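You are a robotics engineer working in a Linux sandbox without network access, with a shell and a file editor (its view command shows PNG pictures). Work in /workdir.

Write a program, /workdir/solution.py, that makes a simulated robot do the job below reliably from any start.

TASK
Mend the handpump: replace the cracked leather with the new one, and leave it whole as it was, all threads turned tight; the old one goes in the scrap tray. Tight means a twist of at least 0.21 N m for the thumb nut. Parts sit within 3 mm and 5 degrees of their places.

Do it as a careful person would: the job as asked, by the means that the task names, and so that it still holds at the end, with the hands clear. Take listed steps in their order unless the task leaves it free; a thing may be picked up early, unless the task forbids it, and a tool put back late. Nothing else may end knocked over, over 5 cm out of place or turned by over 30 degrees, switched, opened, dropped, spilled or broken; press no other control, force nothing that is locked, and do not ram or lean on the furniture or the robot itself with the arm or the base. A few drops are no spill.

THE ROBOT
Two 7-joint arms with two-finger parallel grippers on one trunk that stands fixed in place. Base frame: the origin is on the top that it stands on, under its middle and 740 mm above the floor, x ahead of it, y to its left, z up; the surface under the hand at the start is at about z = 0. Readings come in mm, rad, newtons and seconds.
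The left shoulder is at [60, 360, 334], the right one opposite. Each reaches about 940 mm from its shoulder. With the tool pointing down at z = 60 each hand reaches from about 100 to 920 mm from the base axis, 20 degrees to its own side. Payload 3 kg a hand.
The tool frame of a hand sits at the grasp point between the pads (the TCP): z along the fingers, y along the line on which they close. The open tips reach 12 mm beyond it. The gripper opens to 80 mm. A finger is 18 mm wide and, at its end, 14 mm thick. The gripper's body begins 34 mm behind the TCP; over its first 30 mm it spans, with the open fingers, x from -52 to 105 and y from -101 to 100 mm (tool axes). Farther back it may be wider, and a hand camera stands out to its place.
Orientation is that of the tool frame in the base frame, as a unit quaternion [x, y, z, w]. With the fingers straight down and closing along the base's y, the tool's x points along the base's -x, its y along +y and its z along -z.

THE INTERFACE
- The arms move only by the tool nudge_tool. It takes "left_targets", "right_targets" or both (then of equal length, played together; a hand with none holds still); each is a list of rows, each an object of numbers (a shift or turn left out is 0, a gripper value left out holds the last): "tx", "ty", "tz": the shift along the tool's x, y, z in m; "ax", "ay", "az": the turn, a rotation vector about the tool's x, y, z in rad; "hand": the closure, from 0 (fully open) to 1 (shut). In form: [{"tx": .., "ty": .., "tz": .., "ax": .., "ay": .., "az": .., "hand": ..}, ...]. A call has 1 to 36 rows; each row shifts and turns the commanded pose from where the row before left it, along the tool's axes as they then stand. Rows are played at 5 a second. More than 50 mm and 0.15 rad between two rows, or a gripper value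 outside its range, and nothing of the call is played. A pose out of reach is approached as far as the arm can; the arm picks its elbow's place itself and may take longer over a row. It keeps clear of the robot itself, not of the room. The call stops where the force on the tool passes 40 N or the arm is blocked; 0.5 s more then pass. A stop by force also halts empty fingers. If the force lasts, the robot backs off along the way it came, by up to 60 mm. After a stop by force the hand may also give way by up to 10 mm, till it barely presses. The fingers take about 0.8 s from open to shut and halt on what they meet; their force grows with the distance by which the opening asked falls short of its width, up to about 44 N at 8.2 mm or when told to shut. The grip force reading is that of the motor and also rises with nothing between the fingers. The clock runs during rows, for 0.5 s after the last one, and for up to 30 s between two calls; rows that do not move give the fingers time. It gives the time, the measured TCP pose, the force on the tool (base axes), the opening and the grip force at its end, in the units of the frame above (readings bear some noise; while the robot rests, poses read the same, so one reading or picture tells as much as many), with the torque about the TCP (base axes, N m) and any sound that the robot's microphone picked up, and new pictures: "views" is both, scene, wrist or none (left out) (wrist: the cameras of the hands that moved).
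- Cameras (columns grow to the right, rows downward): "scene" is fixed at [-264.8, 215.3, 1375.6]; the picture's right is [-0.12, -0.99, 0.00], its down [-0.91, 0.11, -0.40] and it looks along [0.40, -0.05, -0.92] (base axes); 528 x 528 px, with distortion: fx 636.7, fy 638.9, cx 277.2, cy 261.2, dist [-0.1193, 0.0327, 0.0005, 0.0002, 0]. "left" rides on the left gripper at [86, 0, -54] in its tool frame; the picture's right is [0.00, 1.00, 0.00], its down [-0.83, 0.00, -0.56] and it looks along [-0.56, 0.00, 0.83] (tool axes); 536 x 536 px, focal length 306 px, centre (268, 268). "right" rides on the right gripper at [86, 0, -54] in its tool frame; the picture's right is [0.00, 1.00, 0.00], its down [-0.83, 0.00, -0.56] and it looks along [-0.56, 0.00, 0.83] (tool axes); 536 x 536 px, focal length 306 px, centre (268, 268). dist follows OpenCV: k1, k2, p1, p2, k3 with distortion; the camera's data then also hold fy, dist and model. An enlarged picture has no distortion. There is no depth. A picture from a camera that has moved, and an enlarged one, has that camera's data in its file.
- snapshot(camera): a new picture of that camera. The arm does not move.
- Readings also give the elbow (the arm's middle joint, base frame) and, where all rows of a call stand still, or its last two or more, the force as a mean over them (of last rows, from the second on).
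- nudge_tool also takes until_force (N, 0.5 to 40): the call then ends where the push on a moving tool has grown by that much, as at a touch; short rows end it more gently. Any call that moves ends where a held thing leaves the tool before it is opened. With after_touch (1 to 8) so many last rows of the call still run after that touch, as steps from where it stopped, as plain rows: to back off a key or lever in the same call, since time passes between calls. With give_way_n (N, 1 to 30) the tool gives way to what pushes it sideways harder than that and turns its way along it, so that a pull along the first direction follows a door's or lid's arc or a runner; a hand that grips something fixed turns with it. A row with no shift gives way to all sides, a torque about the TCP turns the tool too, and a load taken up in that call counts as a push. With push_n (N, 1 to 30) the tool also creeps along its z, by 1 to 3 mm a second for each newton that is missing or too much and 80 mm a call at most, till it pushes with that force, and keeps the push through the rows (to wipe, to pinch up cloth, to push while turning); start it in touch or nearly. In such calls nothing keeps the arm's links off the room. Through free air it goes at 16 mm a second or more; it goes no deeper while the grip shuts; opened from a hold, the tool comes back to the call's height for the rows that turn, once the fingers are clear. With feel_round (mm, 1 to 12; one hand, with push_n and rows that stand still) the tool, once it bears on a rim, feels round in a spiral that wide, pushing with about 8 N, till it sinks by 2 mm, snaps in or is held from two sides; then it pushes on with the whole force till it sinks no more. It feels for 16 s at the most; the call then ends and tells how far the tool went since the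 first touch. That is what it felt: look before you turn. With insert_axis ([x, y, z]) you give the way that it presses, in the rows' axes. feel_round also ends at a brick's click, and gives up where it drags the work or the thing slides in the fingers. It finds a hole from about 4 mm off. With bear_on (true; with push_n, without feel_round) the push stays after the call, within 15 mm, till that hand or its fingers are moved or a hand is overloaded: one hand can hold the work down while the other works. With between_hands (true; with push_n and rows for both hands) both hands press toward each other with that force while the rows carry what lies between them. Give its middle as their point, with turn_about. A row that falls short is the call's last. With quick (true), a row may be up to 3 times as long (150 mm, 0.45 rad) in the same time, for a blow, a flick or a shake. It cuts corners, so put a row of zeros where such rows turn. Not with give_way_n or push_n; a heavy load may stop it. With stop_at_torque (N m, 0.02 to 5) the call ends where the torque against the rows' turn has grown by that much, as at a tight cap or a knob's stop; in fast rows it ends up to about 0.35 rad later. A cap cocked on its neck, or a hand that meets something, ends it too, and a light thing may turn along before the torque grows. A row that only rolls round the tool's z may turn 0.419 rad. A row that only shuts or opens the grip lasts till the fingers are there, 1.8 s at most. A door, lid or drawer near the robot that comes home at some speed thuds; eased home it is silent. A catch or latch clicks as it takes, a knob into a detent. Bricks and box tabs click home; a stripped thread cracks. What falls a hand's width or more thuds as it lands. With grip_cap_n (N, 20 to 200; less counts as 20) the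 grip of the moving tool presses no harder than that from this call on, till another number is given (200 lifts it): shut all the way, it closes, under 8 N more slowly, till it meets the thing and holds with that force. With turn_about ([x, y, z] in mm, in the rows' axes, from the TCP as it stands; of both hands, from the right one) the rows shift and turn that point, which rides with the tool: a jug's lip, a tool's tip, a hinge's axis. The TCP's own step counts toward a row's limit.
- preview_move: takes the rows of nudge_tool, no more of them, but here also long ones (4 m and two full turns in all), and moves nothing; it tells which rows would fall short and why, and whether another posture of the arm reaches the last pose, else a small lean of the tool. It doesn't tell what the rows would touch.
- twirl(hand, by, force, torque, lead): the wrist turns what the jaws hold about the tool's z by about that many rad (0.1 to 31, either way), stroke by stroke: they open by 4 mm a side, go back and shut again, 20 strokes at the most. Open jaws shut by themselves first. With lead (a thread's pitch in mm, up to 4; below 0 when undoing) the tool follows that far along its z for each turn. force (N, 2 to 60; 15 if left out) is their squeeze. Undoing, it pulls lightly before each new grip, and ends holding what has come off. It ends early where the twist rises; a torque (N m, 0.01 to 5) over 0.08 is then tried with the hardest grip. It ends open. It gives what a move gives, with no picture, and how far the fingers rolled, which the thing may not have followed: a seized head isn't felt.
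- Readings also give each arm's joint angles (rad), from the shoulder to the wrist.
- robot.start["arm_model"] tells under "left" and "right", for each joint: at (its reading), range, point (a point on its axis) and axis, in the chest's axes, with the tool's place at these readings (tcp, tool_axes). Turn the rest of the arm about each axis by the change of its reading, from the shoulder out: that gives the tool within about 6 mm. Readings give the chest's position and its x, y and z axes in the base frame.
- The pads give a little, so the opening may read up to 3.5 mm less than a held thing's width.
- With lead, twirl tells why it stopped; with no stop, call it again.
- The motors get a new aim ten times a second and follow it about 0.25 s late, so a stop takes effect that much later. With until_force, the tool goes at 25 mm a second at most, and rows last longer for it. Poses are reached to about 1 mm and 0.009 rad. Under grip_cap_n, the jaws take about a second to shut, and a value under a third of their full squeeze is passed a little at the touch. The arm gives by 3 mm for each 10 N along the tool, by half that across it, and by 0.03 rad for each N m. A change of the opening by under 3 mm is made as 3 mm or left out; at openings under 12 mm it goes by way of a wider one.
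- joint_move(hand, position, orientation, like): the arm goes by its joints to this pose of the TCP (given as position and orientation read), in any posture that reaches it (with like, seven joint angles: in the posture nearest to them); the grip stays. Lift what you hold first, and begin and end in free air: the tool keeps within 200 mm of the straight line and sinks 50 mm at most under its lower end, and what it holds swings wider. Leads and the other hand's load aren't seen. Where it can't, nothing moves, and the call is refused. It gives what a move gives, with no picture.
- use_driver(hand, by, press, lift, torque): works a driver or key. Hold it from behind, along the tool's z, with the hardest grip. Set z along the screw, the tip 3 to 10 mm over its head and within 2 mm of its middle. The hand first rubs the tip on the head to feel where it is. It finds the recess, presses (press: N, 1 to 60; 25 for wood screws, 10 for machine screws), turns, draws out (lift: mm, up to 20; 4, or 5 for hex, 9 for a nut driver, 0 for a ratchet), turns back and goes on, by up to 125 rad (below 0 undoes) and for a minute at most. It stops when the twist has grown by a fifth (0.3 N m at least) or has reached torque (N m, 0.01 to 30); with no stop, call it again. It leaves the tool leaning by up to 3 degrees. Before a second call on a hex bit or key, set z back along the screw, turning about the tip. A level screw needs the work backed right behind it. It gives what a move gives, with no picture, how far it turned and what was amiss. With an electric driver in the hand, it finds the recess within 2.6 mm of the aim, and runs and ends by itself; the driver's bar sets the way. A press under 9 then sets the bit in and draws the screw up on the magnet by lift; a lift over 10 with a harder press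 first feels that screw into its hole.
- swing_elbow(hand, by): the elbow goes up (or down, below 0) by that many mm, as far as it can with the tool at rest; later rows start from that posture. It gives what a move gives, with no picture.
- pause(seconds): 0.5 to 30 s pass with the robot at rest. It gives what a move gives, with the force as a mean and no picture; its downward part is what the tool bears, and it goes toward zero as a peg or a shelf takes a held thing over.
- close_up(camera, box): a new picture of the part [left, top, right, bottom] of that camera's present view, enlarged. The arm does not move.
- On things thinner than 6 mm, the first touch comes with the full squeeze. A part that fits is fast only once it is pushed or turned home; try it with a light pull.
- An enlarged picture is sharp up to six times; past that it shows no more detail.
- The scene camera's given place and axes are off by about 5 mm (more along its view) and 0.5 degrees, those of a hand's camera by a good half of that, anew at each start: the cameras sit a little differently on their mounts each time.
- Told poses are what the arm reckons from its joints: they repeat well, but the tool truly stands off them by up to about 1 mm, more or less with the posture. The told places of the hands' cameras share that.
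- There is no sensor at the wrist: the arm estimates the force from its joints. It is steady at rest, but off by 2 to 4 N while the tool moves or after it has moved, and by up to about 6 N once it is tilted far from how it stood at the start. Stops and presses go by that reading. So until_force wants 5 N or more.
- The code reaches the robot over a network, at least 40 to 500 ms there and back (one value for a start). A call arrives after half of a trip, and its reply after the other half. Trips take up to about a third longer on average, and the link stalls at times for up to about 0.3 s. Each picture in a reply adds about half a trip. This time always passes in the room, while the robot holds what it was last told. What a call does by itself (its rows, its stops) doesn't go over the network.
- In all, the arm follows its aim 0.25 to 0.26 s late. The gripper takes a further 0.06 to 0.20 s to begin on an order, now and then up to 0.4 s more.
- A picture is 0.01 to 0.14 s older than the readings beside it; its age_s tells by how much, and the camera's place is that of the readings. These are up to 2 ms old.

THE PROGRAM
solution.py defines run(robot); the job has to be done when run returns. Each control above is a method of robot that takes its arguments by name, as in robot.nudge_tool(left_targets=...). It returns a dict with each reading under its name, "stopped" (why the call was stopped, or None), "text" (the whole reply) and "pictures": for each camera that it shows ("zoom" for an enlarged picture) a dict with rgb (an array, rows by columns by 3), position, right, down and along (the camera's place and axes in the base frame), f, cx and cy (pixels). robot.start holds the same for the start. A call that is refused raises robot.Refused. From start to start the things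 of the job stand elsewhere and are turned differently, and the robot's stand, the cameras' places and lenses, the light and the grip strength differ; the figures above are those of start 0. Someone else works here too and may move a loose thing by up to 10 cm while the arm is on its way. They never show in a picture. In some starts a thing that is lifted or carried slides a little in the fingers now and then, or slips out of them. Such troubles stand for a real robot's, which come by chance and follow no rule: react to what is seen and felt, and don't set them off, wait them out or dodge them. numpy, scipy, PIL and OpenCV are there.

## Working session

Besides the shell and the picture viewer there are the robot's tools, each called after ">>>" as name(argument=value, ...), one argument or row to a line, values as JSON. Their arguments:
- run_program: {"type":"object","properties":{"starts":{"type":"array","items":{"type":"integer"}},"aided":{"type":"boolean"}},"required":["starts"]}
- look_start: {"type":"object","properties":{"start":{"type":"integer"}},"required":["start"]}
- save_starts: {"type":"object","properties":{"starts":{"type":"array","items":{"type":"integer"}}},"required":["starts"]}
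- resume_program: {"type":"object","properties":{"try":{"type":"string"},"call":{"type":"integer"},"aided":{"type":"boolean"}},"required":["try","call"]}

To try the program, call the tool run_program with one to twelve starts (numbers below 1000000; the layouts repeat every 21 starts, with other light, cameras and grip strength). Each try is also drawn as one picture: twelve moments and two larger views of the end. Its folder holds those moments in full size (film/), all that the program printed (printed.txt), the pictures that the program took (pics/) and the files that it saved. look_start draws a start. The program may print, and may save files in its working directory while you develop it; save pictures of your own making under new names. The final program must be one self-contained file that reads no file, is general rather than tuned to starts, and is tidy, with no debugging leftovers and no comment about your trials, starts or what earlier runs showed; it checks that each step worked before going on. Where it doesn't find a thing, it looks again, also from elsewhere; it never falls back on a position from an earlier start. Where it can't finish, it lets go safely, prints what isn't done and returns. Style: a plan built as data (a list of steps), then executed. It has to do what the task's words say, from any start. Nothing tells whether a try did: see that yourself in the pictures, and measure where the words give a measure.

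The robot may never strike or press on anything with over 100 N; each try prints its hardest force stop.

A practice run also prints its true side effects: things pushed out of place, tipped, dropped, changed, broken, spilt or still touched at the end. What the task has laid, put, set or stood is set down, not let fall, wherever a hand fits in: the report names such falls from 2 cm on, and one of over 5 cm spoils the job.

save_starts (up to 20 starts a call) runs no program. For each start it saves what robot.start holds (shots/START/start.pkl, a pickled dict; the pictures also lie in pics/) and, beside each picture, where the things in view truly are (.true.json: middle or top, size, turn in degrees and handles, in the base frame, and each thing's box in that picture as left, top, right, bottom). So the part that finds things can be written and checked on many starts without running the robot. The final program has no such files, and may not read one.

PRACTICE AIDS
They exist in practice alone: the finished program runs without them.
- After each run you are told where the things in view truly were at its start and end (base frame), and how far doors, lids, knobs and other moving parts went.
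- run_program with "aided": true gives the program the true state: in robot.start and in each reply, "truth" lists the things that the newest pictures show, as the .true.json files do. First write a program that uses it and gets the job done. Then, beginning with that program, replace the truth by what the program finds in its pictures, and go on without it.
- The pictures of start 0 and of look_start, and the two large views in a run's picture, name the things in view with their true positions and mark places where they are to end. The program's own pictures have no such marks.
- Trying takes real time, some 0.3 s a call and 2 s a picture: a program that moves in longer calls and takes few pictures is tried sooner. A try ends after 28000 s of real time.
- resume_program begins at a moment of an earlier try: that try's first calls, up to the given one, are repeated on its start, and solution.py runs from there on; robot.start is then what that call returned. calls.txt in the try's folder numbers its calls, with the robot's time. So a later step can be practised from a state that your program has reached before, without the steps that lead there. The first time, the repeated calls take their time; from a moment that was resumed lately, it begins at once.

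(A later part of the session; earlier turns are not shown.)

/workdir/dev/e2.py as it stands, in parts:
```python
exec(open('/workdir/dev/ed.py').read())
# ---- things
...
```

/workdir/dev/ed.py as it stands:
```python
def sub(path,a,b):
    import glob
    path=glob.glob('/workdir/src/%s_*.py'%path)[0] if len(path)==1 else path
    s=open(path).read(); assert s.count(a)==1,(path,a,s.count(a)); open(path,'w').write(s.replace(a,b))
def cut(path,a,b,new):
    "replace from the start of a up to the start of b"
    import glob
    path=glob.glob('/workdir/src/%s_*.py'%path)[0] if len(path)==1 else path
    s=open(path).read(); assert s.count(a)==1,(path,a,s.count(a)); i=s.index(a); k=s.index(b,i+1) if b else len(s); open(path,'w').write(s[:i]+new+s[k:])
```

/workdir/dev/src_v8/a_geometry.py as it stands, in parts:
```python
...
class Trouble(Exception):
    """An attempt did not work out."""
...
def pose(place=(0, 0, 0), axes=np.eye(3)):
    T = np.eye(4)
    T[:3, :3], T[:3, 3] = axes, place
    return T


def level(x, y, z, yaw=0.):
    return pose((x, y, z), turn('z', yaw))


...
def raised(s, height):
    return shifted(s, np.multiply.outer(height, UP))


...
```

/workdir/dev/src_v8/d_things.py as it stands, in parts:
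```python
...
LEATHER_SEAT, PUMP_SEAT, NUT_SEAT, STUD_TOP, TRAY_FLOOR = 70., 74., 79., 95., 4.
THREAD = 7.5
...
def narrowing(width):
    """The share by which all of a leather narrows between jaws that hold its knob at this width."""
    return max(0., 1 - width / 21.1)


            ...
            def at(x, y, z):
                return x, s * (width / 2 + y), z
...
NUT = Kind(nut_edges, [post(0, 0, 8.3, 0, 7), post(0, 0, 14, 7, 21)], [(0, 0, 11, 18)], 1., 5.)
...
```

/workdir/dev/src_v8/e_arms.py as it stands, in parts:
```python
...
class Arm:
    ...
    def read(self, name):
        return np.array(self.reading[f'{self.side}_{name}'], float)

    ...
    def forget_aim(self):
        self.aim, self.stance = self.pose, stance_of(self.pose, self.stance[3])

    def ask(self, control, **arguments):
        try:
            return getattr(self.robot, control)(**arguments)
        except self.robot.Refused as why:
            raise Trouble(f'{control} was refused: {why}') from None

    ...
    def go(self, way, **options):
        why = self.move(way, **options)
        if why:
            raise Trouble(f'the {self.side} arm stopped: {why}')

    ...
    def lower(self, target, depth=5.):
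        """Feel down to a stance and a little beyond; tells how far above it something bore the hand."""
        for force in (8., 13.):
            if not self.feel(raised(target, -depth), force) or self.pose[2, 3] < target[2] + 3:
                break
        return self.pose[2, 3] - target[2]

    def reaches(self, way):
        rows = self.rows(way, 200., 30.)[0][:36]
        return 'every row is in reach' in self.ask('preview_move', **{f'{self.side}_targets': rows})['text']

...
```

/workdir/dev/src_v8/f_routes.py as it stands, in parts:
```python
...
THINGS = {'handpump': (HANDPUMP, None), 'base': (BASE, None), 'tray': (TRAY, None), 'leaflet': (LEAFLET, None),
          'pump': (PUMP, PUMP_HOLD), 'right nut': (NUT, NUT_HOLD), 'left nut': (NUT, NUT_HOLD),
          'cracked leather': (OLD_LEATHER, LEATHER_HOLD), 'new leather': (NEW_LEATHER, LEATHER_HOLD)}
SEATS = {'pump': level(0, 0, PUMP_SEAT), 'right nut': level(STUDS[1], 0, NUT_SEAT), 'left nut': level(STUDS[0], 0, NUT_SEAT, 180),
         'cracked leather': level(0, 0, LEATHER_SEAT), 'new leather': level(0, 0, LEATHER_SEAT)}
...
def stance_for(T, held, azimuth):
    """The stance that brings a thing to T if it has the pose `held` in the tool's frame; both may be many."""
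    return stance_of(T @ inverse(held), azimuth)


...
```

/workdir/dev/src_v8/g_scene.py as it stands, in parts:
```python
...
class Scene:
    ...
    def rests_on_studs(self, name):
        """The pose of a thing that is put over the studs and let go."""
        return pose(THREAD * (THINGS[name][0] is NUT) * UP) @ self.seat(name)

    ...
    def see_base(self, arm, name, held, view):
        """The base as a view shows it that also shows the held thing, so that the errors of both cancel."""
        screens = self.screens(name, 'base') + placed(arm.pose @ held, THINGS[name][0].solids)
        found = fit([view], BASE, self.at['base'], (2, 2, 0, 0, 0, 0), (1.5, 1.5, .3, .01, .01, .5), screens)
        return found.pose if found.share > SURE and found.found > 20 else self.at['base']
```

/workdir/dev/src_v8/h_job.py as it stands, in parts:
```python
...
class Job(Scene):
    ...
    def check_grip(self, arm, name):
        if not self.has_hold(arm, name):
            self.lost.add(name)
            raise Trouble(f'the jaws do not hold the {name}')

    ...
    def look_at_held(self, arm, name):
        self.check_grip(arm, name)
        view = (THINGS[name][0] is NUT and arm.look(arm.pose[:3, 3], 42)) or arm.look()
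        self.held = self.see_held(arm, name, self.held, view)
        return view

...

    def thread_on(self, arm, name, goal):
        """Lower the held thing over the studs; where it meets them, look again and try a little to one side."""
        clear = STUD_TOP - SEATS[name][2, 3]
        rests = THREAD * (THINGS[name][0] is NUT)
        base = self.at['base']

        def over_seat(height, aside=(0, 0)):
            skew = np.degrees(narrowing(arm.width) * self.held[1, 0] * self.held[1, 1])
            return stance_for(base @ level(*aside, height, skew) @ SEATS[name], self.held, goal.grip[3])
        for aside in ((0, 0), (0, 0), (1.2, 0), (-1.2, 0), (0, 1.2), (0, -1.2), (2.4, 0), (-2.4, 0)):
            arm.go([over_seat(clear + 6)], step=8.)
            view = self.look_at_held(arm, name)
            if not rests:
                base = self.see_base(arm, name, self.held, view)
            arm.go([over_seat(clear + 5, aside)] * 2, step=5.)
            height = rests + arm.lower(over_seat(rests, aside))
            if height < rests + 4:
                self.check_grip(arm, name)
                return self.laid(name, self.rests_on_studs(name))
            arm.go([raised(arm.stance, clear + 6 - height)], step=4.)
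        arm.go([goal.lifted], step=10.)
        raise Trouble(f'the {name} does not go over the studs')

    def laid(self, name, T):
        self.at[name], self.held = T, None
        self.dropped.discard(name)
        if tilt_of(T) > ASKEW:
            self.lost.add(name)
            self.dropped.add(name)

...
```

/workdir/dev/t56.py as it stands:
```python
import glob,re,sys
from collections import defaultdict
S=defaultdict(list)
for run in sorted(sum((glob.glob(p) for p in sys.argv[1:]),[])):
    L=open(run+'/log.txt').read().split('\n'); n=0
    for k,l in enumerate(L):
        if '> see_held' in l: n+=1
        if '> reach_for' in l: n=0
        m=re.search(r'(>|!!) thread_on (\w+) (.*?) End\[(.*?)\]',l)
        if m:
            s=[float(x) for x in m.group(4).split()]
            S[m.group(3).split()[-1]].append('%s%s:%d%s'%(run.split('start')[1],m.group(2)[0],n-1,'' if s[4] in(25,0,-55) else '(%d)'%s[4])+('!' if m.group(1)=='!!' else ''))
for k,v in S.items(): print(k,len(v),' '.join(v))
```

```bash
cd /workdir && grep -n "^#3[0-4]\|stop" runs/037_start107/log.txt | cut -c1-260 | sed -n 1,70p
```

```text
23:#300 nudge l t724.5 r1 [ 112.   -180.7    53.1  -139.41  -12.13   -0.04] e[-0.05  0.11  0.87] lag-0.12 F[ 0.1 -0.4 -2.4] Tz-0.02 w19.8 g19 
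24:#301 nudge l t729.6 r22 [185.8  -19.9  131.2  -89.74 -12.01  -0.14] e[-0.08 -0.14  0.02] lag-0.14 F[ 0.7  1.1 -1. ] Tz0.05 w19.8 g19 
25:#302 snaps l tNone new lea[186 -21 123] y-90 t0 
28:#303 nudge l t731.5 r4 [186.1  -19.9  120.3  -89.23 -12.92  -0.32] e[ 0.39 -0.11  0.06] lag0.18 F[ 0.8  1.  -1. ] Tz0.10 w19.8 g19 
29:#304 snaps l tNone new lea[186 -21 112] y-89 t1 
30:#305 nudge l t732.7 r2 [186.1  -19.6  117.   -89.23 -12.92  -0.32] e[0.36 0.16 0.26] lag0.18 F[ 0.2  0.5 -0.4] Tz0.16 w19.8 g19 
31:#306 nudge l t741.8 r3 [186.9  -20.6   87.9  -89.58 -12.67  -0.12] e[  1.16  -0.84 -28.84] lag-0.17 F[-1.1  0.2 -0.7] Tz0.05 w19.8 g19 ['the left tool went since the first touch: [1.1, -0.6, -1.3]', 'stopped in row 3 (left hand): the force on the tool passe
32:#307 snaps l tNone new lea[187 -21 81] y-90 t0 
34:   PRINT ['stops so far: 1, the hardest at 40 N']
52:#308 nudge l t744.8 r11 [187.2  -20.8  120.5  -89.58 -12.67  -0.12] e[ 0.27 -0.21  0.21] lag0.00 F[ 1.3 -0.1 -3.6] Tz-0.16 w19.8 g19 
53:#309 nudge l t745.9 r2 [186.1  -16.9  120.4  -89.58 -12.67  -0.12] e[ 0.39 -0.08  0.15] lag-0.17 F[ 1.5 -1.1 -3.3] Tz-0.18 w19.8 g18 
54:#310 snaps l tNone new lea[186 -17 113] y-90 t0 
55:#311 nudge l t747.1 r2 [186.4  -16.9  117.1  -89.58 -12.67  -0.12] e[ 0.67 -0.11  0.34] lag-0.17 F[ 0.4  0.5 -2.3] Tz-0.01 w19.8 g18 
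56:#312 nudge l t749.0 r3 [185.1  -16.8  112.   -89.45 -12.91  -0.51] e[-0.63 -0.01 -4.76] lag-0.05 F[ 0.5 -0.3 -2.6] Tz-0.06 w20.0 g19 ['the left tool went since the first touch: [-0.2, 0.4, 0.1]', 'stopped in row 3 (left hand): the force on the tool passed i
57:#313 snaps l tNone new lea[185 -17 105] y-90 t0 
59:   PRINT ['stops so far: 2, the hardest at 40 N']
77:#314 nudge l t750.4 r3 [184.8  -16.8  120.2  -89.45 -12.91  -0.51] e[-0.33 -0.05 -0.1 ] lag0.00 F[-0.1 -0.2 -4.5] Tz-0.16 w20.0 g18 
78:#315 nudge l t751.5 r2 [187.2  -20.   120.3  -89.55 -12.91  -0.36] e[-0.56 -0.2  -0.01] lag-0.15 F[-0.6  0.7 -2.6] Tz-0.01 w20.0 g19 
79:#316 snaps l tNone new lea[187 -20 113] y-90 t0 
80:#317 nudge l t752.7 r2 [187.5  -20.1  117.   -89.45 -12.91  -0.51] e[-0.18 -0.33  0.18] lag-0.05 F[ 0.   0.3 -1.5] Tz-0.16 w20.0 g18 
81:#318 nudge l t762.6 r3 [187.5  -19.8   87.9  -90.32 -12.66  -0.04] e[ -0.18  -0.03 -28.92] lag-0.91 F[ 0.   0.  -1.9] Tz-0.05 w21.4 g22 ['the left tool went since the first touch: [0.3, 0.1, -0.1]', 'stopped in row 3 (left hand): the force on the tool passe
82:#319 snaps l tNone new lea[187 -20 81] y-90 t0 
84:   PRINT ['stops so far: 3, the hardest at 40 N']
102:#320 nudge l t765.6 r11 [187.5  -19.4  120.5  -90.31 -12.74  -0.12] e[0.02 0.4  0.21] lag0.01 F[ 0.3 -0.3 -2.7] Tz-0.19 w21.4 g22 
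103:#321 nudge l t766.6 r2 [185.8  -21.5  120.2  -89.37 -12.75  -0.5 ] e[ 0.03 -0.28 -0.1 ] lag0.03 F[ 0.7  0.3 -1.6] Tz-0.18 w21.4 g22 
104:#322 snaps l tNone new lea[186 -22 113] y-89 t1 
105:#323 nudge l t767.9 r2 [185.9  -21.5  117.   -89.37 -12.75  -0.5 ] e[ 0.2  -0.18  0.27] lag0.03 F[ 0.  -0.7 -0.8] Tz-0.05 w21.4 g22 
106:#324 nudge l t772.1 r3 [185.9  -20.8   87.8  -89.86 -12.5    0.18] e[  0.2    0.52 -28.93] lag-0.46 F[ 0.  -0.4  0.7] Tz0.04 w21.4 g22 ['the left tool went since the first touch: [-0.1, 0.0, -23.4]', 'stopped in row 3 (left hand): it sank and bears again, 
107:#325 snaps l tNone new lea[185 -21 81] y-90 t0 
109:   PRINT ['stops so far: 3, the hardest at 40 N']
127:#326 nudge l t775.3 r11 [185.8  -20.6  119.9  -89.86 -12.5    0.18] e[-0.1   0.17 -0.36] lag0.00 F[-1.5  0.  -3.5] Tz-0.12 w21.4 g22 
128:#327 nudge l t776.5 r3 [183.7  -15.3  120.3  -89.38 -13.    -0.42] e[ 0.02 -0.05  0.04] lag0.01 F[-0.5 -0.8 -2. ] Tz-0.15 w21.4 g23 
129:#328 snaps l tNone new lea[183 -15 113] y-89 t1 
130:#329 nudge l t777.8 r2 [183.5  -15.5  117.1  -89.38 -13.    -0.42] e[-0.2  -0.18  0.31] lag0.01 F[-1.2 -0.3 -1.3] Tz0.15 w21.4 g22 
131:#330 nudge l t784.5 r3 [186.6  -19.5   88.   -90.08 -12.83  -0.01] e[  2.9   -4.18 -28.79] lag-0.68 F[ 0.3  0.6 -2.1] Tz-0.20 w21.4 g22 ['the left tool went since the first touch: [3.2, -3.8, -23.9]', 'stopped in row 3 (left hand): the force on the tool pa
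132:#331 snaps l tNone new lea[186 -20 81] y-90 t0 
134:   PRINT ['stops so far: 4, the hardest at 40 N']
152:#332 nudge l t787.5 r11 [186.1  -19.2  120.4  -90.08 -12.83  -0.01] e[-0.49  0.32  0.09] lag0.00 F[ 0.4  0.5 -3. ] Tz-0.27 w21.4 g22 
153:#333 nudge l t788.5 r2 [187.   -21.3  120.1  -89.7  -12.67  -0.46] e[-0.69  0.48 -0.21] lag-0.31 F[ 0.3  1.3 -2.6] Tz-0.05 w21.4 g23 
154:#334 snaps l tNone new lea[187 -22 113] y-90 t0 
155:#335 nudge l t789.8 r2 [187.2  -21.3  116.9  -89.7  -12.67  -0.46] e[-0.52  0.48  0.18] lag-0.31 F[ 0.6  1.1 -1.1] Tz-0.01 w21.4 g22 
156:#336 nudge l t798.0 r3 [186.7  -20.4   88.   -89.89 -12.91  -0.23] e[ -1.02   1.38 -28.72] lag-0.50 F[ 0.6  0.8 -2. ] Tz-0.10 w21.4 g22 ['the left tool went since the first touch: [-0.2, 0.8, 0.1]', 'stopped in row 3 (left hand): the force on the tool pass
157:#337 snaps l tNone  
159:   PRINT ['stops so far: 5, the hardest at 40 N']
177:#338 nudge l t801.0 r11 [187.2  -20.1  120.6  -89.89 -12.91  -0.23] e[0.53 0.28 0.29] lag0.00 F[-0.6  0.7 -3.3] Tz-0.15 w21.4 g23 
178:#339 nudge l t802.0 r2 [182.6  -18.   120.2  -89.42 -12.83  -0.1 ] e[-0.07  0.35 -0.04] lag-0.02 F[ 1.5 -0.1 -2. ] Tz-0.29 w21.4 g22 
179:#340 snaps l tNone new lea[182 -18 113] y-90 t0 
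180:#341 nudge l t803.3 r2 [182.6  -18.   116.9  -89.42 -12.83  -0.1 ] e[-0.09  0.32  0.15] lag-0.02 F[-0.4  0.4 -1.5] Tz-0.16 w21.4 g23 
181:#342 nudge l t808.3 r3 [183.   -21.8  101.8  -88.3   -8.85  -0.93] e[  0.31  -3.48 -14.95] lag1.14 F[0.9 0.4 0.4] Tz0.10 w21.4 g22 ['the left tool went since the first touch: [0.2, -3.6, -10.0]', 'stopped in row 3 (left hand): it sank and bears again, or i
182:#343 snaps l tNone new lea[183 -22 94] y-87 t10 
184:   PRINT ['stops so far: 5, the hardest at 40 N']
202:#344 nudge l t810.5 r7 [183.5  -21.9  120.3  -88.3   -8.85  -0.93] e[ 0.5  -0.13  0.08] lag0.00 F[ 1.   1.4 -5.2] Tz-0.22 w21.4 g22 
```

```bash
cd /workdir && ls -d runs/036*; grep -n "nudge.* r3 \|stops so far" runs/036*/log.txt | cut -c1-420 | sed -n 1,40p; python3 dev/t56.py 'runs/035*' | tail -30
```

```text
runs/036_start119
27:#609 nudge l t1514.5 r3 [186.1  -31.2  104.2  -90.03  24.65  -0.16] e[ 0.27  0.11 -9.13] lag-0.18 F[0.8 0.7 2.3] Tz0.16 w27.0 g48 ['the left tool went since the first touch: [0.0, 0.0, 0.0]', 'stopped in row 3 (left hand): it sank and bears again, or is held from two sides; the commanded pose is now th']
52:#615 nudge l t1525.3 r3 [186.   -31.1  104.4  -90.02  25.08  -0.08] e[ 0.23 -2.78 -8.92] lag-0.16 F[ 0.4 -0.1  2.9] Tz0.14 w27.0 g47 ['the left tool went since the first touch: [0.5, -2.5, -7.4]', 'stopped in row 3 (left hand): it sank and bears again, or is held from two sides; the commanded pose is now th']
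77:#621 nudge l t1535.4 r3 [185.9  -31.1  104.6  -90.06  25.07   0.1 ] e[-1.89  0.31 -8.71] lag-0.21 F[ 0.8 -1.2  1.7] Tz0.20 w27.0 g48 ['the left tool went since the first touch: [-1.3, 0.4, -6.2]', 'stopped in row 3 (left hand): it sank and bears again, or is held from two sides; the commanded pose is now th']
102:#627 nudge l t1545.3 r3 [186.2  -31.   104.6  -90.18  25.08  -0.04] e[ 0.37  1.84 -8.68] lag-0.32 F[ 1.4 -1.1  0.5] Tz0.14 w27.0 g48 ['the left tool went since the first touch: [-0.2, 1.4, -6.3]', 'stopped in row 3 (left hand): it sank and bears again, or is held from two sides; the commanded pose is now th']
127:#633 nudge l t1557.7 r3 [186.   -30.7  104.9  -89.62  24.91  -0.17] e[ 2.19 -3.78 -8.45] lag0.23 F[ 0.2 -0.1  2.2] Tz0.11 w27.0 g48 ['the left tool went since the first touch: [2.1, -3.3, -7.3]', 'stopped in row 3 (left hand): it sank and bears again, or is held from two sides; the commanded pose is now th']
152:#639 nudge l t1567.7 r3 [186.1  -30.6  104.9  -90.19  25.01  -0.12] e[-1.69  2.79 -8.45] lag-0.34 F[-1.4  0.3  2.6] Tz0.02 w27.0 g48 ['the left tool went since the first touch: [-1.7, 2.7, -7.3]', 'stopped in row 3 (left hand): it sank and bears again, or is held from two sides; the commanded pose is now th']
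177:#645 nudge l t1579.4 r3 [186.1  -30.4  105.3  -89.66  24.75  -0.32] e[ 3.32 -0.54 -7.98] lag0.20 F[ 0.  -1.   2.5] Tz0.02 w27.0 g48 ['the left tool went since the first touch: [3.5, -0.5, -7.4]', 'stopped in row 3 (left hand): it sank and bears again, or is held from two sides; the commanded pose is now th']
leather 12 106l:3(16) 107l:1(-12) 108l:1(-25) 110l:1(10) 111l:1 112l:1(-25) 116l:4(16) 118l:1 119l:2(22) 120l:1(10) 121l:1(10) 122r:1(-12)
pump 12 106r:1 107l:1 108r:1 110r:1(-48) 111r:1(-48) 112l:1 116r:1 118r:1 119l:1 120l:1 121l:1 122r:1(-48)
nut 25 106r:1 106l:1 107r:1 107l:1 108r:1 108l:1 110r:1 110l:1 111r:1 111l:1 112r:1 112l:1 116r:1 116l:1 118r:1 118l:1 119r:1 119l:4 119r:1(-45) 120r:1 120l:1 121r:3 121l:1 122r:1 122l:4
```

```bash
cd /workdir && cat > /tmp/e1.py <<'EOF'
exec(open('dev/ed.py').read())
cut('h', "    def thread_on(self, arm, name, goal):", "    def laid(self, name, T):", '''    def thread_on(self, arm, name, goal):
        """Lower the held thing over the studs; where it meets them, look again and try a little to one side."""
        is_nut, base = THINGS[name][0] is NUT, self.at['base']
        clear = STUD_TOP - SEATS[name][2, 3]

        def over_seat(height, aside=(0, 0)):
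            skew = np.degrees(narrowing(arm.width) * self.held[1, 0] * self.held[1, 1])
            return stance_for(base @ level(*aside, height, skew) @ SEATS[name], self.held, goal.grip[3])
        for aside in ((0, 0), (0, 0), (1.2, 0), (-1.2, 0), (0, 1.2), (0, -1.2), (2.4, 0), (-2.4, 0)):
            arm.go([over_seat(clear + 6)], step=8.)
            view = self.look_at_held(arm, name)
            if is_nut:
                arm.go([over_seat(clear + 5, aside)] + [over_seat(clear + 2, aside)] * 2, step=5.)
                arm.feel_round()
            else:
                base = self.see_base(arm, name, self.held, view)
                arm.go([over_seat(clear + 5, aside)] * 2, step=5.)
                arm.lower(over_seat(0, aside))
            height = arm.pose[2, 3] - over_seat(0)[2]
            if height < THREAD * is_nut + 4:
                self.check_grip(arm, name)
                return self.laid(name, self.rests_on_studs(name))
            arm.go([raised(arm.stance, clear + 6 - height)], step=4.)
        arm.go([goal.lifted], step=10.)
        raise Trouble(f'the {name} does not go over the studs')

''')
sub('e', "    def reaches(self, way):", '''    def feel_round(self):
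        """Press lightly downward and feel round till what is held sinks."""
        self.reading = self.ask('nudge_tool', **{f'{self.side}_targets': [{}] * 3}, push_n=8., feel_round=4.,
                                insert_axis=(-self.aim[2, :3]).round(4).tolist())
        self.forget_aim()

    def reaches(self, way):''')
EOF
python3 /tmp/e1.py && cat dev/ed.py && cat dev/lg.sh && grep -n "PRINT\|REFUSED\|!!" runs/035_start122/log.txt | cut -c1-260 | head -40
```

```text
def sub(path,a,b):
    import glob
    path=glob.glob('/workdir/src/%s_*.py'%path)[0] if len(path)==1 else path
    s=open(path).read(); assert s.count(a)==1,(path,a,s.count(a)); open(path,'w').write(s.replace(a,b))
def cut(path,a,b,new):
    "replace from the start of a up to the start of b"
    import glob
    path=glob.glob('/workdir/src/%s_*.py'%path)[0] if len(path)==1 else path
    s=open(path).read(); assert s.count(a)==1,(path,a,s.count(a)); i=s.index(a); k=s.index(b,i+1) if b else len(s); open(path,'w').write(s[:i]+new+s[k:])
#!/bin/bash
# lg.sh run from to [width]
awk -v a=$2 -v b=$3 '/^#[0-9]+ /{n=substr($1,2)+0} n>=a && n<=b' /workdir/runs/$1/log.txt | sed -e 's/  */ /g' -e 's/\[ /[/g' -e 's/ \]/]/g' | cut -c1-${4:-190}
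442:#316 REFUSED joint_move it found no way there; nothing moved
443:#317 REFUSED joint_move it found no way there; nothing moved
449:#323 REFUSED joint_move it found no way there; nothing moved
456:#330 REFUSED joint_move it found no way there; nothing moved
461:#335 REFUSED joint_move it found no way there; nothing moved
464:#338 REFUSED joint_move it found no way there; nothing moved
466:   PRINT the left arm does not get there
480:#352 REFUSED joint_move it found no way there; nothing moved
485:#357 REFUSED joint_move it found no way there; nothing moved
490:#362 REFUSED joint_move it found no way there; nothing moved
497:#369 REFUSED joint_move it found no way there; nothing moved
501:#373 REFUSED joint_move it found no way there; nothing moved
504:   PRINT the left arm does not get there
517:#387 REFUSED joint_move it found no way there; nothing moved
518:#388 REFUSED joint_move it found no way there; nothing moved
523:#393 REFUSED joint_move it found no way there; nothing moved
531:#401 REFUSED joint_move it found no way there; nothing moved
538:#408 REFUSED joint_move it found no way there; nothing moved
547:#417 REFUSED joint_move it found no way there; nothing moved
552:   PRINT the left arm does not get there
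565:#433 REFUSED joint_move it found no way there; nothing moved
566:#434 REFUSED joint_move it found no way there; nothing moved
571:#439 REFUSED joint_move it found no way there; nothing moved
578:#446 REFUSED joint_move it found no way there; nothing moved
583:#451 REFUSED joint_move it found no way there; nothing moved
588:#456 REFUSED joint_move it found no way there; nothing moved
593:   PRINT the left arm does not get there
1198:   PRINT Done. Twist in N m: left nut 0.68, right nut 0.52
```

```bash
cd /workdir && sh dev/lg.sh 035_start122 305 345 200 | grep -v "^ *fit" | head -70; echo ......; sh dev/lg.sh 035_start122 456 500 200 | grep -v "^ *fit" | grep -v "joint" | head -30
```

```text
#305 close r tNone 
 > examine . tray (278.8 275.4 0.0 y101.3 t0.0) -> (277.7 275.8 0.0 y101.3 t0.0) share 0.75 n 93 [0.1s]
 > still_there tray . -> True [0.3s]
 > still_there new leather . -> True [0.2s]
 > still_there leaflet . -> True [0.2s]
=== step 8 ('new leather',) after call 305
#306 joint l t785.0 r0 [299.9 359.9 681.2 -179.77 -3.9 -0.11] F[0.9 -1.7 -2.8] Tz0.03 w40.2 g0 
#307 joint r t786.8 r0 [404.2 -290.8 620.4 -177.88 5.94 -1.14] F[-0.1 -0.5 -0.7] Tz0.02 w43.8 g0 
#308 joint r t788.4 r0 [430.3 -229.8 826.8 178.73 42.79 -11.09] F[-0.2 0.1 0.6] Tz0.03 w43.8 g0 
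#309 joint r t790.3 r0 [299.7 -360.3 681.3 -179.66 -4.01 0.01] F[-1. 1.6 0.4] Tz-0.06 w43.8 g0 
#310 nudge l t821.8 r1 [299.9 360. 681.3 -179.88 -4.01 -0.11] e[0.13 0.01 -0.21] lag0.12 F[0.9 -0.5 -1.] Tz0.00 w44.1 g0 
#311 joint l t826.1 r0 [440.3 238.8 511.4 167.94 -18.75 28.87] F[0.1 -2. -0.6] Tz0.01 w44.1 g0 
#312 joint l t827.8 r0 [443.6 85.6 316.9 136.37 -28.17 39.45] F[-1.1 2.1 -1.1] Tz0.15 w44.1 g0 
#313 joint l t829.4 r0 [294.3 -76.5 200.2 112.62 -17.24 28.48] F[1.5 -0.1 1.] Tz0.12 w44.1 g0 
#314 joint l t832.2 r0 [248.1 -139.9 186.3 135.6 12.64 5.55] F[0.3 0.8 -0.4] Tz-0.07 w44.1 g0 
#315 joint l t833.8 r0 [92.3 -172.9 101.8 119.12 16.11 3.48] F[1.5 1. -2.7] Tz0.15 w44.1 g0 
#316 REFUSED joint_move it found no way there; nothing moved
#317 REFUSED joint_move it found no way there; nothing moved
#318 joint l t836.2 r0 [142.7 -128.2 206.7 112.76 29.63 -2.34] F[0.9 0. -1.6] Tz-0.05 w44.1 g0 
#319 joint l t837.9 r0 [310.2 -169.8 203.3 141.08 26.76 19.95] F[1.4 0.1 -1.3] Tz0.06 w44.1 g0 
#320 joint l t839.5 r0 [340.8 -293. 225.6 151.09 16.74 -13.91] F[1.3 -0.8 -0.9] Tz0.05 w44.1 g0 
#321 joint l t842.4 r0 [210. -149.5 148.7 122.31 23.15 15.53] F[3.7 0.1 -0.7] Tz0.00 w44.1 g0 
#322 joint l t843.9 r0 [99.9 -157.2 128.9 121.4 18.4 7.34] F[3.3 -0.3 -3.] Tz-0.13 w44.1 g0 
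#323 REFUSED joint_move it found no way there; nothing moved
#324 joint l t846.1 r0 [350.3 -120.6 242.2 147.74 29.96 26.4] F[3.2 1.8 -2.3] Tz-0.07 w44.1 g0 
#325 joint l t847.9 r0 [485.6 -25.7 393.7 179.44 48.66 37.91] F[0.6 2.7 -0.9] Tz-0.18 w44.1 g0 
#326 joint l t849.5 r0 [409.2 -166.5 412.2 159.36 55.98 27.39] F[1.8 2.9 -1.3] Tz-0.25 w44.1 g0 
#327 joint l t851.1 r0 [291.3 -277.2 441.2 140.32 64.3 15.72] F[2.7 3.8 -2.6] Tz-0.57 w44.1 g0 
#328 joint l t853.2 r0 [278.4 -170.7 236.4 116.91 25.25 29.2] F[0.8 0.7 -1.2] Tz-0.06 w44.1 g0 
#329 joint l t855.6 r0 [102.3 -141.7 129.6 115.54 7.85 -0.2] F[1.5 -0.8 -0.6] Tz0.01 w44.1 g0 
#330 REFUSED joint_move it found no way there; nothing moved
#331 joint l t858.0 r0 [281.9 -187.1 165.3 127.31 17.38 0.14] F[1.3 -0.5 -2.5] Tz-0.10 w44.1 g0 
#332 joint l t860.0 r0 [282.1 -226.2 139.8 128.83 23.93 3.57] F[1. 0.1 -0.7] Tz-0.04 w44.1 g0 
#333 joint l t862.9 r0 [177.3 -118.3 170.2 139.38 14.86 13.54] F[2.2 0.1 -2.8] Tz0.03 w44.1 g0 
#334 joint l t864.8 r0 [70. -155.3 145.7 133.6 10.69 -0.17] F[1.1 1.2 -0.5] Tz-0.07 w44.1 g0 
#335 REFUSED joint_move it found no way there; nothing moved
#336 joint l t866.6 r0 [182.9 -121.6 190. 130.36 27.68 19.21] F[0.6 1. -2.4] Tz-0.05 w44.1 g0 
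#337 joint l t868.3 r0 [92.6 -163. 129.2 115.18 13.45 10.47] F[1.1 0.7 -1.3] Tz0.03 w44.1 g0 
#338 REFUSED joint_move it found no way there; nothing moved
#339 joint l t870.8 r0 [251.1 -100.7 162.2 132.39 18.44 22.02] F[2.1 1.4 -0.4] Tz0.01 w44.1 g0 
 PRINT the left arm does not get there
#340 joint l t873.0 r0 [400.2 50.5 239. 135.06 -25.6 42.16] F[1.6 1.7 -1.2] Tz0.19 w44.1 g0 
#341 joint l t875.0 r0 [370.1 78.3 477.1 149.9 -31.24 13.03] F[-0.4 1.3 -0.1] Tz0.17 w44.1 g0 
#342 joint l t877.3 r0 [377.4 212. 586.7 167.47 -18.49 11.64] F[-1.7 0.9 0.2] Tz-0.05 w44.1 g0 
#343 joint l t878.9 r0 [300. 359.9 681.2 -179.99 -4.01 -0.34] F[0. -0.4 -0.9] Tz0.08 w44.1 g0 
 > arrive left new leather [0.35 1.51 1.46 2.14 -1.58 1.44 1.48] [-0.35 1.53 1.66 2.63 -1.47 1.58 0.63] . -> False [4.9s]
#344 nudge l t894.3 r1 [300.3 360.2 681.3 -180. -3.78 0.] e[0.53 0.21 -0.21] lag-0.00 F[1.9 -0.7 0.2] Tz-0.03 w44.1 g0 
#345 joint l t896.7 r0 [417.2 252.1 544.7 141.26 -30.71 19.82] F[-0.6 -1. 0.3] Tz0.05 w44.1 g0 
......
 PRINT the left arm does not get there
 > arrive left new leather [0.43 1.09 1.27 2.15 -1.3 1.08 1.26] [-0.38 1.14 1.65 2.65 -1.29 1.23 0.4] . -> False [5.3s]
 > start_route new leather (135.9 -20.0 70.0 y-89.8 t0.0) . True -> None [137.0s]
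#465 nudge l t1135.1 r1 [299.4 359.4 681.8 179.89 -4.13 -0.] e[-0.37 -0.59 0.29] lag-0.12 F[0.5 -0.6 -1.4] Tz0.06 w44.1 g0 
#473 previ l tNone ['every row is in reach']
 > arrive left new leather [0.21 1.53 1.42 2.26 -1.66 1.26 0.15] [-0.25 1.55 1.45 2.15 -1.46 1.38 -1.1] . -> True [0.9s]
 > start_route new leather (8.8 -176.4 -0.0 y-52.7 t0.0) . False -> left [7.3s]
#474 close l tNone 
 > examine . new leather (8.8 -176.4 -0.0 y-52.7 t0.0) 1.4 -> (6.3 -176.9 -0.0 y-52.9 t0.0) share 0.87 n 90 [0.1s]
#475 nudge l t1149.8 r1 [14. -170.3 73.4 47.24 10. 0.26] e[1.18 -0.42 0.08] lag0.11 F[0.2 0.3 0.1] Tz0.04 w44.1 g0 
#476 nudge l t1152.8 r11 [6.8 -177.3 18.9 47.24 10. 0.26] e[0.48 -0.42 -0.25] lag0.11 F[-0.9 -1.8 -1.6] Tz0.09 w44.1 g0 
 > reach_for left new leather (8.8 -176.4 -0.0 y-52.7 t0.0) [8.76 -176.35 19.2 47.33 10. 0.] -> (3.3 -0.7 18.6 y99.9 t170.0) [0.1s]
#477 nudge l t1155.6 r2 [6.9 -177.1 18.8 47.23 9.96 0.15] e[0.58 -0.22 -0.35] lag0.10 F[-1.1 -1.9 -1.6] Tz0.08 w19.9 g18 
#478 nudge l t1158.2 r9 [7.2 -176.7 46.4 47.12 9.96 0.16] e[0.88 0.19 0.24] lag-0.01 F[0.9 1.4 -2.9] Tz-0.13 w19.9 g16 
#479 nudge l t1160.1 r2 [8.8 -176.5 61. 47.12 9.96 0.16] e[0.06 -0.16 -0.24] lag-0.21 F[0.9 -0.2 -1.2] Tz-0.05 w19.9 g17 
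#480 nudge l t1165.9 r25 [270. -119.8 52.3 10.37 10.03 0.01] e[-0.03 0.17 0.15] lag0.37 F[0.9 1.2 -0.7] Tz0.09 w19.9 g17 
#481 snaps l tNone new lea[270 -120 44] y-89 t0 
 > see_held left new leather (3.3 -0.7 18.6 y99.9 t170.0) . -> (0.9 -0.1 19.3 y99.7 t170.8) abs (267.6 -120.2 33.1 y-89.5 t0.8) [0.2s]
#482 nudge l t1167.5 r1 [271.6 -119.2 52.6 9.93 9.24 0.35] e[-0.56 0.39 0.32] lag0.05 F[0.8 -0.6 -2.7] Tz0.04 w19.9 g17 
#483 nudge l t1172.2 r21 [272.3 -119.7 19.2 9.92 9.35 0.23] e[0.12 -0.07 7.96] lag0.04 F[0.3 -1.5 0.2] Tz0.04 w19.9 g16 ['stopped in row 19 (left hand): the force on the tool changed by as much as was
 > set_down left new leather End[270. -120. 19.2 10. 10. -0.] -> None [0.0s]
 > deliver left new leather End[8.76 -176.35 19.2 47.33 10. 0.] End[270. -120. 19.2 10. 10. -0.] -> None [0.3s]
#484 nudge l t1173.8 r2 [272.3 -119.7 19.1 9.92 9.35 0.23] e[0.15 -0.06 -0.1] lag0.04 F[0.3 -1.3 0.1] Tz0.06 w43.8 g0 
#485 nudge l t1176.0 r7 [282.8 -117.3 87.2 9.92 9.35 0.23] e[-0.37 0.18 -1.09] lag0.04 F[0.9 1. -2.6] Tz0.04 w43.8 g0 
#491 snaps l tNone new lea[272 -120 11] y-90 t0 
#492 snaps r tNone 
 > still_there pump . -> True [0.2s]
 > still_there cracked leather . -> True [0.1s]
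#493 close l tNone 
#494 close r tNone 
```

```bash
cd /workdir && sh dev/lg.sh 035_start116 225 335 230 | grep -v "^ *fit" | grep -v "joint [lr]\|close [lr] tNone $" | cut -c1-210 | head -90
```

```text
 > examine . right nut (269.0 -180.5 -0.0 y-90.0 t0.0) -> (271.7 -181.0 -0.0 y-90.0 t0.0) share 0.94 n 103 [0.1s]
 > still_there right nut . -> True [0.2s]
 > examine . left nut (389.9 60.0 0.0 y60.0 t0.0) -> (391.1 58.8 -0.0 y60.0 t0.0) share 0.92 n 132 [0.1s]
 > still_there left nut . -> True [0.2s]
 > examine . tray (313.8 225.0 -0.0 y88.1 t0.0) -> (315.0 225.6 -0.0 y88.2 t0.0) share 0.85 n 103 [0.1s]
 > still_there tray . -> True [0.2s]
 > still_there new leather . -> True [0.1s]
 > still_there leaflet . -> True [0.2s]
=== step 6 ('pump',) after call 230
#234 nudge l t582.8 r1 [300.2 359.5 681. -180. -4.01 0.] e[0.53 -0.31 -0.32] lag0.00 F[1.8 1.3 1.] Tz-0.02 w75.6 g0 
#238 previ l tNone ['every row is in reach']
 > arrive left pump [0.61 0.37 0.82 1.93 -0.32 1.93 0.01] [0.76 0.85 0.61 1.34 -0.63 2.06 -0.13] . -> True [0.1s]
 > start_route pump (186.2 29.8 74.0 y-90.1 t0.0) . False -> left [2.0s]
 > examine . pump (186.2 29.8 74.0 y-90.1 t0.0) 1.4 -> (186.0 29.3 74.0 y-89.7 t0.0) share 0.87 n 106 [0.1s]
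#240 nudge l t590.1 r3 [185.4 -15. 217.6 89.93 -54.91 -0.04] e[-0.04 0.27 0.06] lag0.04 F[2.2 0.8 0.7] Tz0.30 w75.6 g0 
#241 nudge l t592.9 r11 [185.4 30.2 186.1 89.86 -54.72 -0.07] e[-0.12 0.42 0.1] lag-0.04 F[2.6 2.2 -1.1] Tz0.14 w75.6 g0 
 > reach_for left pump (186.2 29.8 74.0 y-90.1 t0.0) [186.22 29.83 186. 89.89 -55. 0.] -> (-91.7 0.3 64.4 y179.9 t125.3) [0.1s]
#242 nudge l t594.3 r2 [185.8 29.9 186. 89.93 -54.72 -0.22] e[0.28 0.12 0.] lag0.04 F[2.6 1.8 -0.7] Tz0.04 w51.9 g35 
#243 nudge l t596.7 r9 [185.5 29.9 212.9 89.89 -54.8 -0.15] e[-0.02 -0. -0.12] lag0.00 F[3.1 -0.8 -8.7] Tz0.09 w51.7 g35 
#244 nudge l t597.7 r2 [186.2 30.2 227.8 89.89 -54.8 -0.15] e[-0.02 0.35 -0.14] lag0.00 F[2.6 0.7 -6.5] Tz0.13 w51.7 g35 
#245 nudge l t599.1 r15 [202.7 19.6 250.6 90. -55.09 0.] e[-127.33 79.6 105.61] lag0.00 F[1.4 2.3 -1.6] Tz0.00 w0.0 g18 ['stopped in row 4 (left hand): the held thing left the tool; the commanded pose is now th
 !! deliver left pump End[186.22 29.83 186. 89.89 -55. 0.] End[330. -60. 112. 90. -55. 0.] -> the left arm stopped: stopped in row 4 (left hand): the held thing left the tool; the commanded pose is now the meas
 PRINT lift off the pump: the left arm stopped: stopped in row 4 (left hand): the held thing left the tool; the commanded pose is now the measured one
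#246 pause None t601.2 
#247 nudge l t602.8 r2 [202.8 19.6 250.5 90. -55.09 0.] e[0.1 0. -0.1] lag0.00 F[1.7 2.6 -2.] Tz0.00 w76.2 g0 
#248 nudge l t605.5 r10 [202.4 -37.9 330.8 89.93 -54.91 -0.04] e[-0.3 -0.09 0.13] lag-0.07 F[2.7 0. -1.3] Tz0.09 w76.2 g0 
=== step 6 () after call 248
#253 snaps l tNone brass p[251 133 58] y26 t74 cracked[185 30 81] y-90 t0 
#254 snaps r tNone 
 > examine . right nut (271.7 -181.0 -0.0 y-90.0 t0.0) -> (272.0 -182.3 -0.0 y-90.0 t0.0) share 0.94 n 131 [0.1s]
 > still_there right nut . -> True [0.2s]
 > examine . left nut (391.1 58.8 -0.0 y60.0 t0.0) -> (389.8 61.7 -0.0 y60.0 t0.0) share 0.95 n 136 [0.1s]
 > still_there left nut . -> True [0.2s]
 > examine . tray (315.0 225.6 -0.0 y88.2 t0.0) -> (314.3 224.9 -0.0 y88.4 t0.0) share 0.77 n 95 [0.2s]
 > still_there tray . -> True [0.2s]
 > still_there new leather . -> True [0.1s]
 > still_there leaflet . -> True [0.2s]
 > examine . pump (273.2 61.1 39.5 y-158.2 t38.5) -> (274.9 57.7 40.0 y-153.4 t40.3) share 0.43 n 67 [0.4s]
 > examine . pump (267.6 76.6 19.2 y0.8 t35.9) -> (266.9 77.6 17.6 y4.3 t31.3) share 0.41 n 56 [0.5s]
 > examine . pump (281.4 121.8 24.4 y136.0 t19.9) -> (273.5 123.3 23.3 y136.6 t18.9) share 0.27 n 42 [0.5s]
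 > examine . pump (201.2 22.0 0.0 y-96.3 t0.0) -> (203.6 21.9 -0.0 y-94.8 t0.0) share 0.23 n 15 [0.2s]
 > examine . pump (186.2 25.8 74.0 y-89.0 t0.0) -> (185.7 28.1 74.0 y-90.0 t0.0) share 0.47 n 65 [0.2s]
 > examine . pump (274.8 90.8 68.1 y-17.9 t95.0) -> (273.1 80.9 62.0 y26.5 t88.5) share 0.32 n 47 [0.5s]
 > seek pump . . -> False [21.4s]
 > examine . pump (269.8 75.9 20.5 y4.1 t34.9) -> (264.3 77.1 23.4 y4.4 t25.1) share 0.50 n 72 [0.5s]
 > examine . pump (271.5 60.1 40.4 y-158.0 t38.4) -> (272.5 57.1 41.5 y-152.5 t38.5) share 0.42 n 66 [0.6s]
 > examine . pump (281.3 95.4 83.2 y132.2 t92.9) -> (280.1 96.5 81.4 y34.3 t90.5) share 0.35 n 61 [0.6s]
 > examine . pump (201.4 21.9 0.0 y-96.3 t0.0) -> (201.8 22.1 0.0 y-95.6 t0.0) share 0.29 n 19 [0.2s]
 > examine . pump (281.5 120.5 25.0 y-44.4 t19.3) -> (282.7 118.9 20.1 y-45.0 t24.5) share 0.30 n 42 [0.6s]
 > examine . pump (186.2 25.8 74.0 y-89.1 t0.0) -> (186.7 25.2 74.0 y-89.6 t0.0) share 0.46 n 67 [0.3s]
 > seek pump . . -> False [22.4s]
#286 snaps l tNone 
 > examine . pump (252.1 161.5 73.0 y109.7 t107.7) -> (250.1 161.4 79.2 y92.4 t108.8) share 0.46 n 82 [0.3s]
 > examine . pump (280.2 54.7 59.4 y-134.9 t110.4) -> (275.9 55.5 67.4 y-137.3 t113.6) share 0.41 n 67 [0.3s]
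 > examine . pump (271.8 148.0 65.5 y-136.6 t96.2) -> (273.6 148.3 66.1 y-109.0 t94.5) share 0.35 n 44 [0.3s]
 > examine . pump (253.7 117.5 -2.2 y-167.6 t10.4) -> (255.4 115.2 -4.0 y-164.0 t14.5) share 0.42 n 36 [0.2s]
 > examine . pump (186.9 29.9 74.0 y-90.0 t0.0) -> (186.9 30.3 74.0 y-90.0 t0.0) share 0.34 n 47 [0.1s]
 > examine . pump (284.5 56.1 28.9 y-160.9 t75.6) -> (280.0 57.0 28.1 y-160.7 t66.9) share 0.34 n 46 [0.3s]
 > seek pump . . -> False [11.8s]
#294 snaps l tNone 
 > examine . pump (270.4 51.9 73.5 y-109.9 t98.0) -> (276.6 51.7 76.7 y-79.4 t98.3) share 0.37 n 67 [0.3s]
 > examine . pump (185.5 28.5 74.0 y-89.6 t0.0) -> (186.0 29.0 74.0 y-89.5 t0.0) share 0.40 n 49 [0.1s]
 > examine . pump (274.5 123.8 10.0 y109.0 t15.5) -> (276.7 118.8 2.8 y106.9 t15.3) share 0.29 n 42 [0.3s]
 > seek pump . . -> False [11.1s]
#300 snaps l tNone 
 > examine . pump (188.8 37.1 74.0 y-93.0 t0.0) -> (188.8 37.1 74.0 y-93.0 t0.0) share 0.00 n 0 [0.0s]
 > seek pump . . -> False [4.4s]
#306 snaps r tNone 
 > examine . pump (247.9 150.3 24.9 y-159.9 t20.1) -> (244.3 154.3 24.4 y-155.2 t23.7) share 0.30 n 37 [0.2s]
 > examine . pump (263.0 144.4 -3.1 y115.0 t8.2) -> (263.7 150.0 -8.8 y116.0 t10.3) share 0.38 n 53 [0.3s]
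 > examine . pump (185.9 26.7 74.0 y-89.9 t0.0) -> (185.6 28.9 74.0 y-90.0 t0.0) share 0.39 n 54 [0.1s]
 > examine . pump (254.1 193.5 16.4 y179.1 t89.9) -> (254.6 198.5 11.2 y178.5 t91.3) share 0.31 n 35 [0.3s]
 > examine . pump (250.0 163.2 6.5 y18.2 t44.2) -> (247.4 166.2 5.6 y23.1 t51.9) share 0.28 n 36 [0.3s]
 > seek pump . . -> False [11.7s]
#313 snaps r tNone 
 > examine . pump (185.0 28.9 74.0 y-89.8 t0.0) -> (184.5 27.8 74.0 y-89.5 t0.0) share 0.39 n 52 [0.1s]
 > examine . pump (271.2 126.1 31.0 y-163.7 t17.5) -> (271.8 122.2 30.4 y-158.4 t19.3) share 0.41 n 51 [0.3s]
 > examine . pump (274.6 125.2 7.5 y109.4 t19.6) -> (274.8 124.1 4.8 y110.0 t15.2) share 0.35 n 51 [0.3s]
 > examine . pump (250.0 138.1 27.0 y109.3 t16.8) -> (248.6 143.4 23.0 y103.3 t14.4) share 0.40 n 57 [0.3s]
 > examine . pump (281.4 151.5 16.1 y-173.1 t23.9) -> (279.4 150.9 2.8 y-176.0 t20.5) share 0.35 n 49 [0.3s]
 > seek pump . . -> False [11.8s]
#321 snaps r tNone 
 > examine . pump (432.7 -385.7 42.4 y-27.1 t27.1) -> (429.5 -386.5 45.6 y-30.6 t29.1) share 0.38 n 15 [0.1s]
 > examine . pump (495.3 -430.8 6.0 y66.3 t18.6) -> (494.4 -432.0 6.5 y62.9 t17.9) share 0.28 n 5 [0.1s]
 > examine . pump (476.8 -449.6 22.7 y-130.0 t30.2) -> (475.8 -447.9 22.7 y-130.3 t30.2) share 0.50 n 6 [0.1s]
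 > examine . pump (430.5 -398.2 40.2 y168.1 t36.5) -> (430.5 -394.8 44.9 y169.9 t35.5) share 0.30 n 21 [0.2s]
 > examine . pump (432.9 -387.5 73.4 y176.9 t36.6) -> (431.3 -389.8 71.7 y174.1 t36.3) share 0.36 n 32 [0.2s]
 > seek pump . . -> False [5.5s]
 > look_around pump -> False [56.8s]
 PRINT lift off the pump: the pump is not to be seen
```

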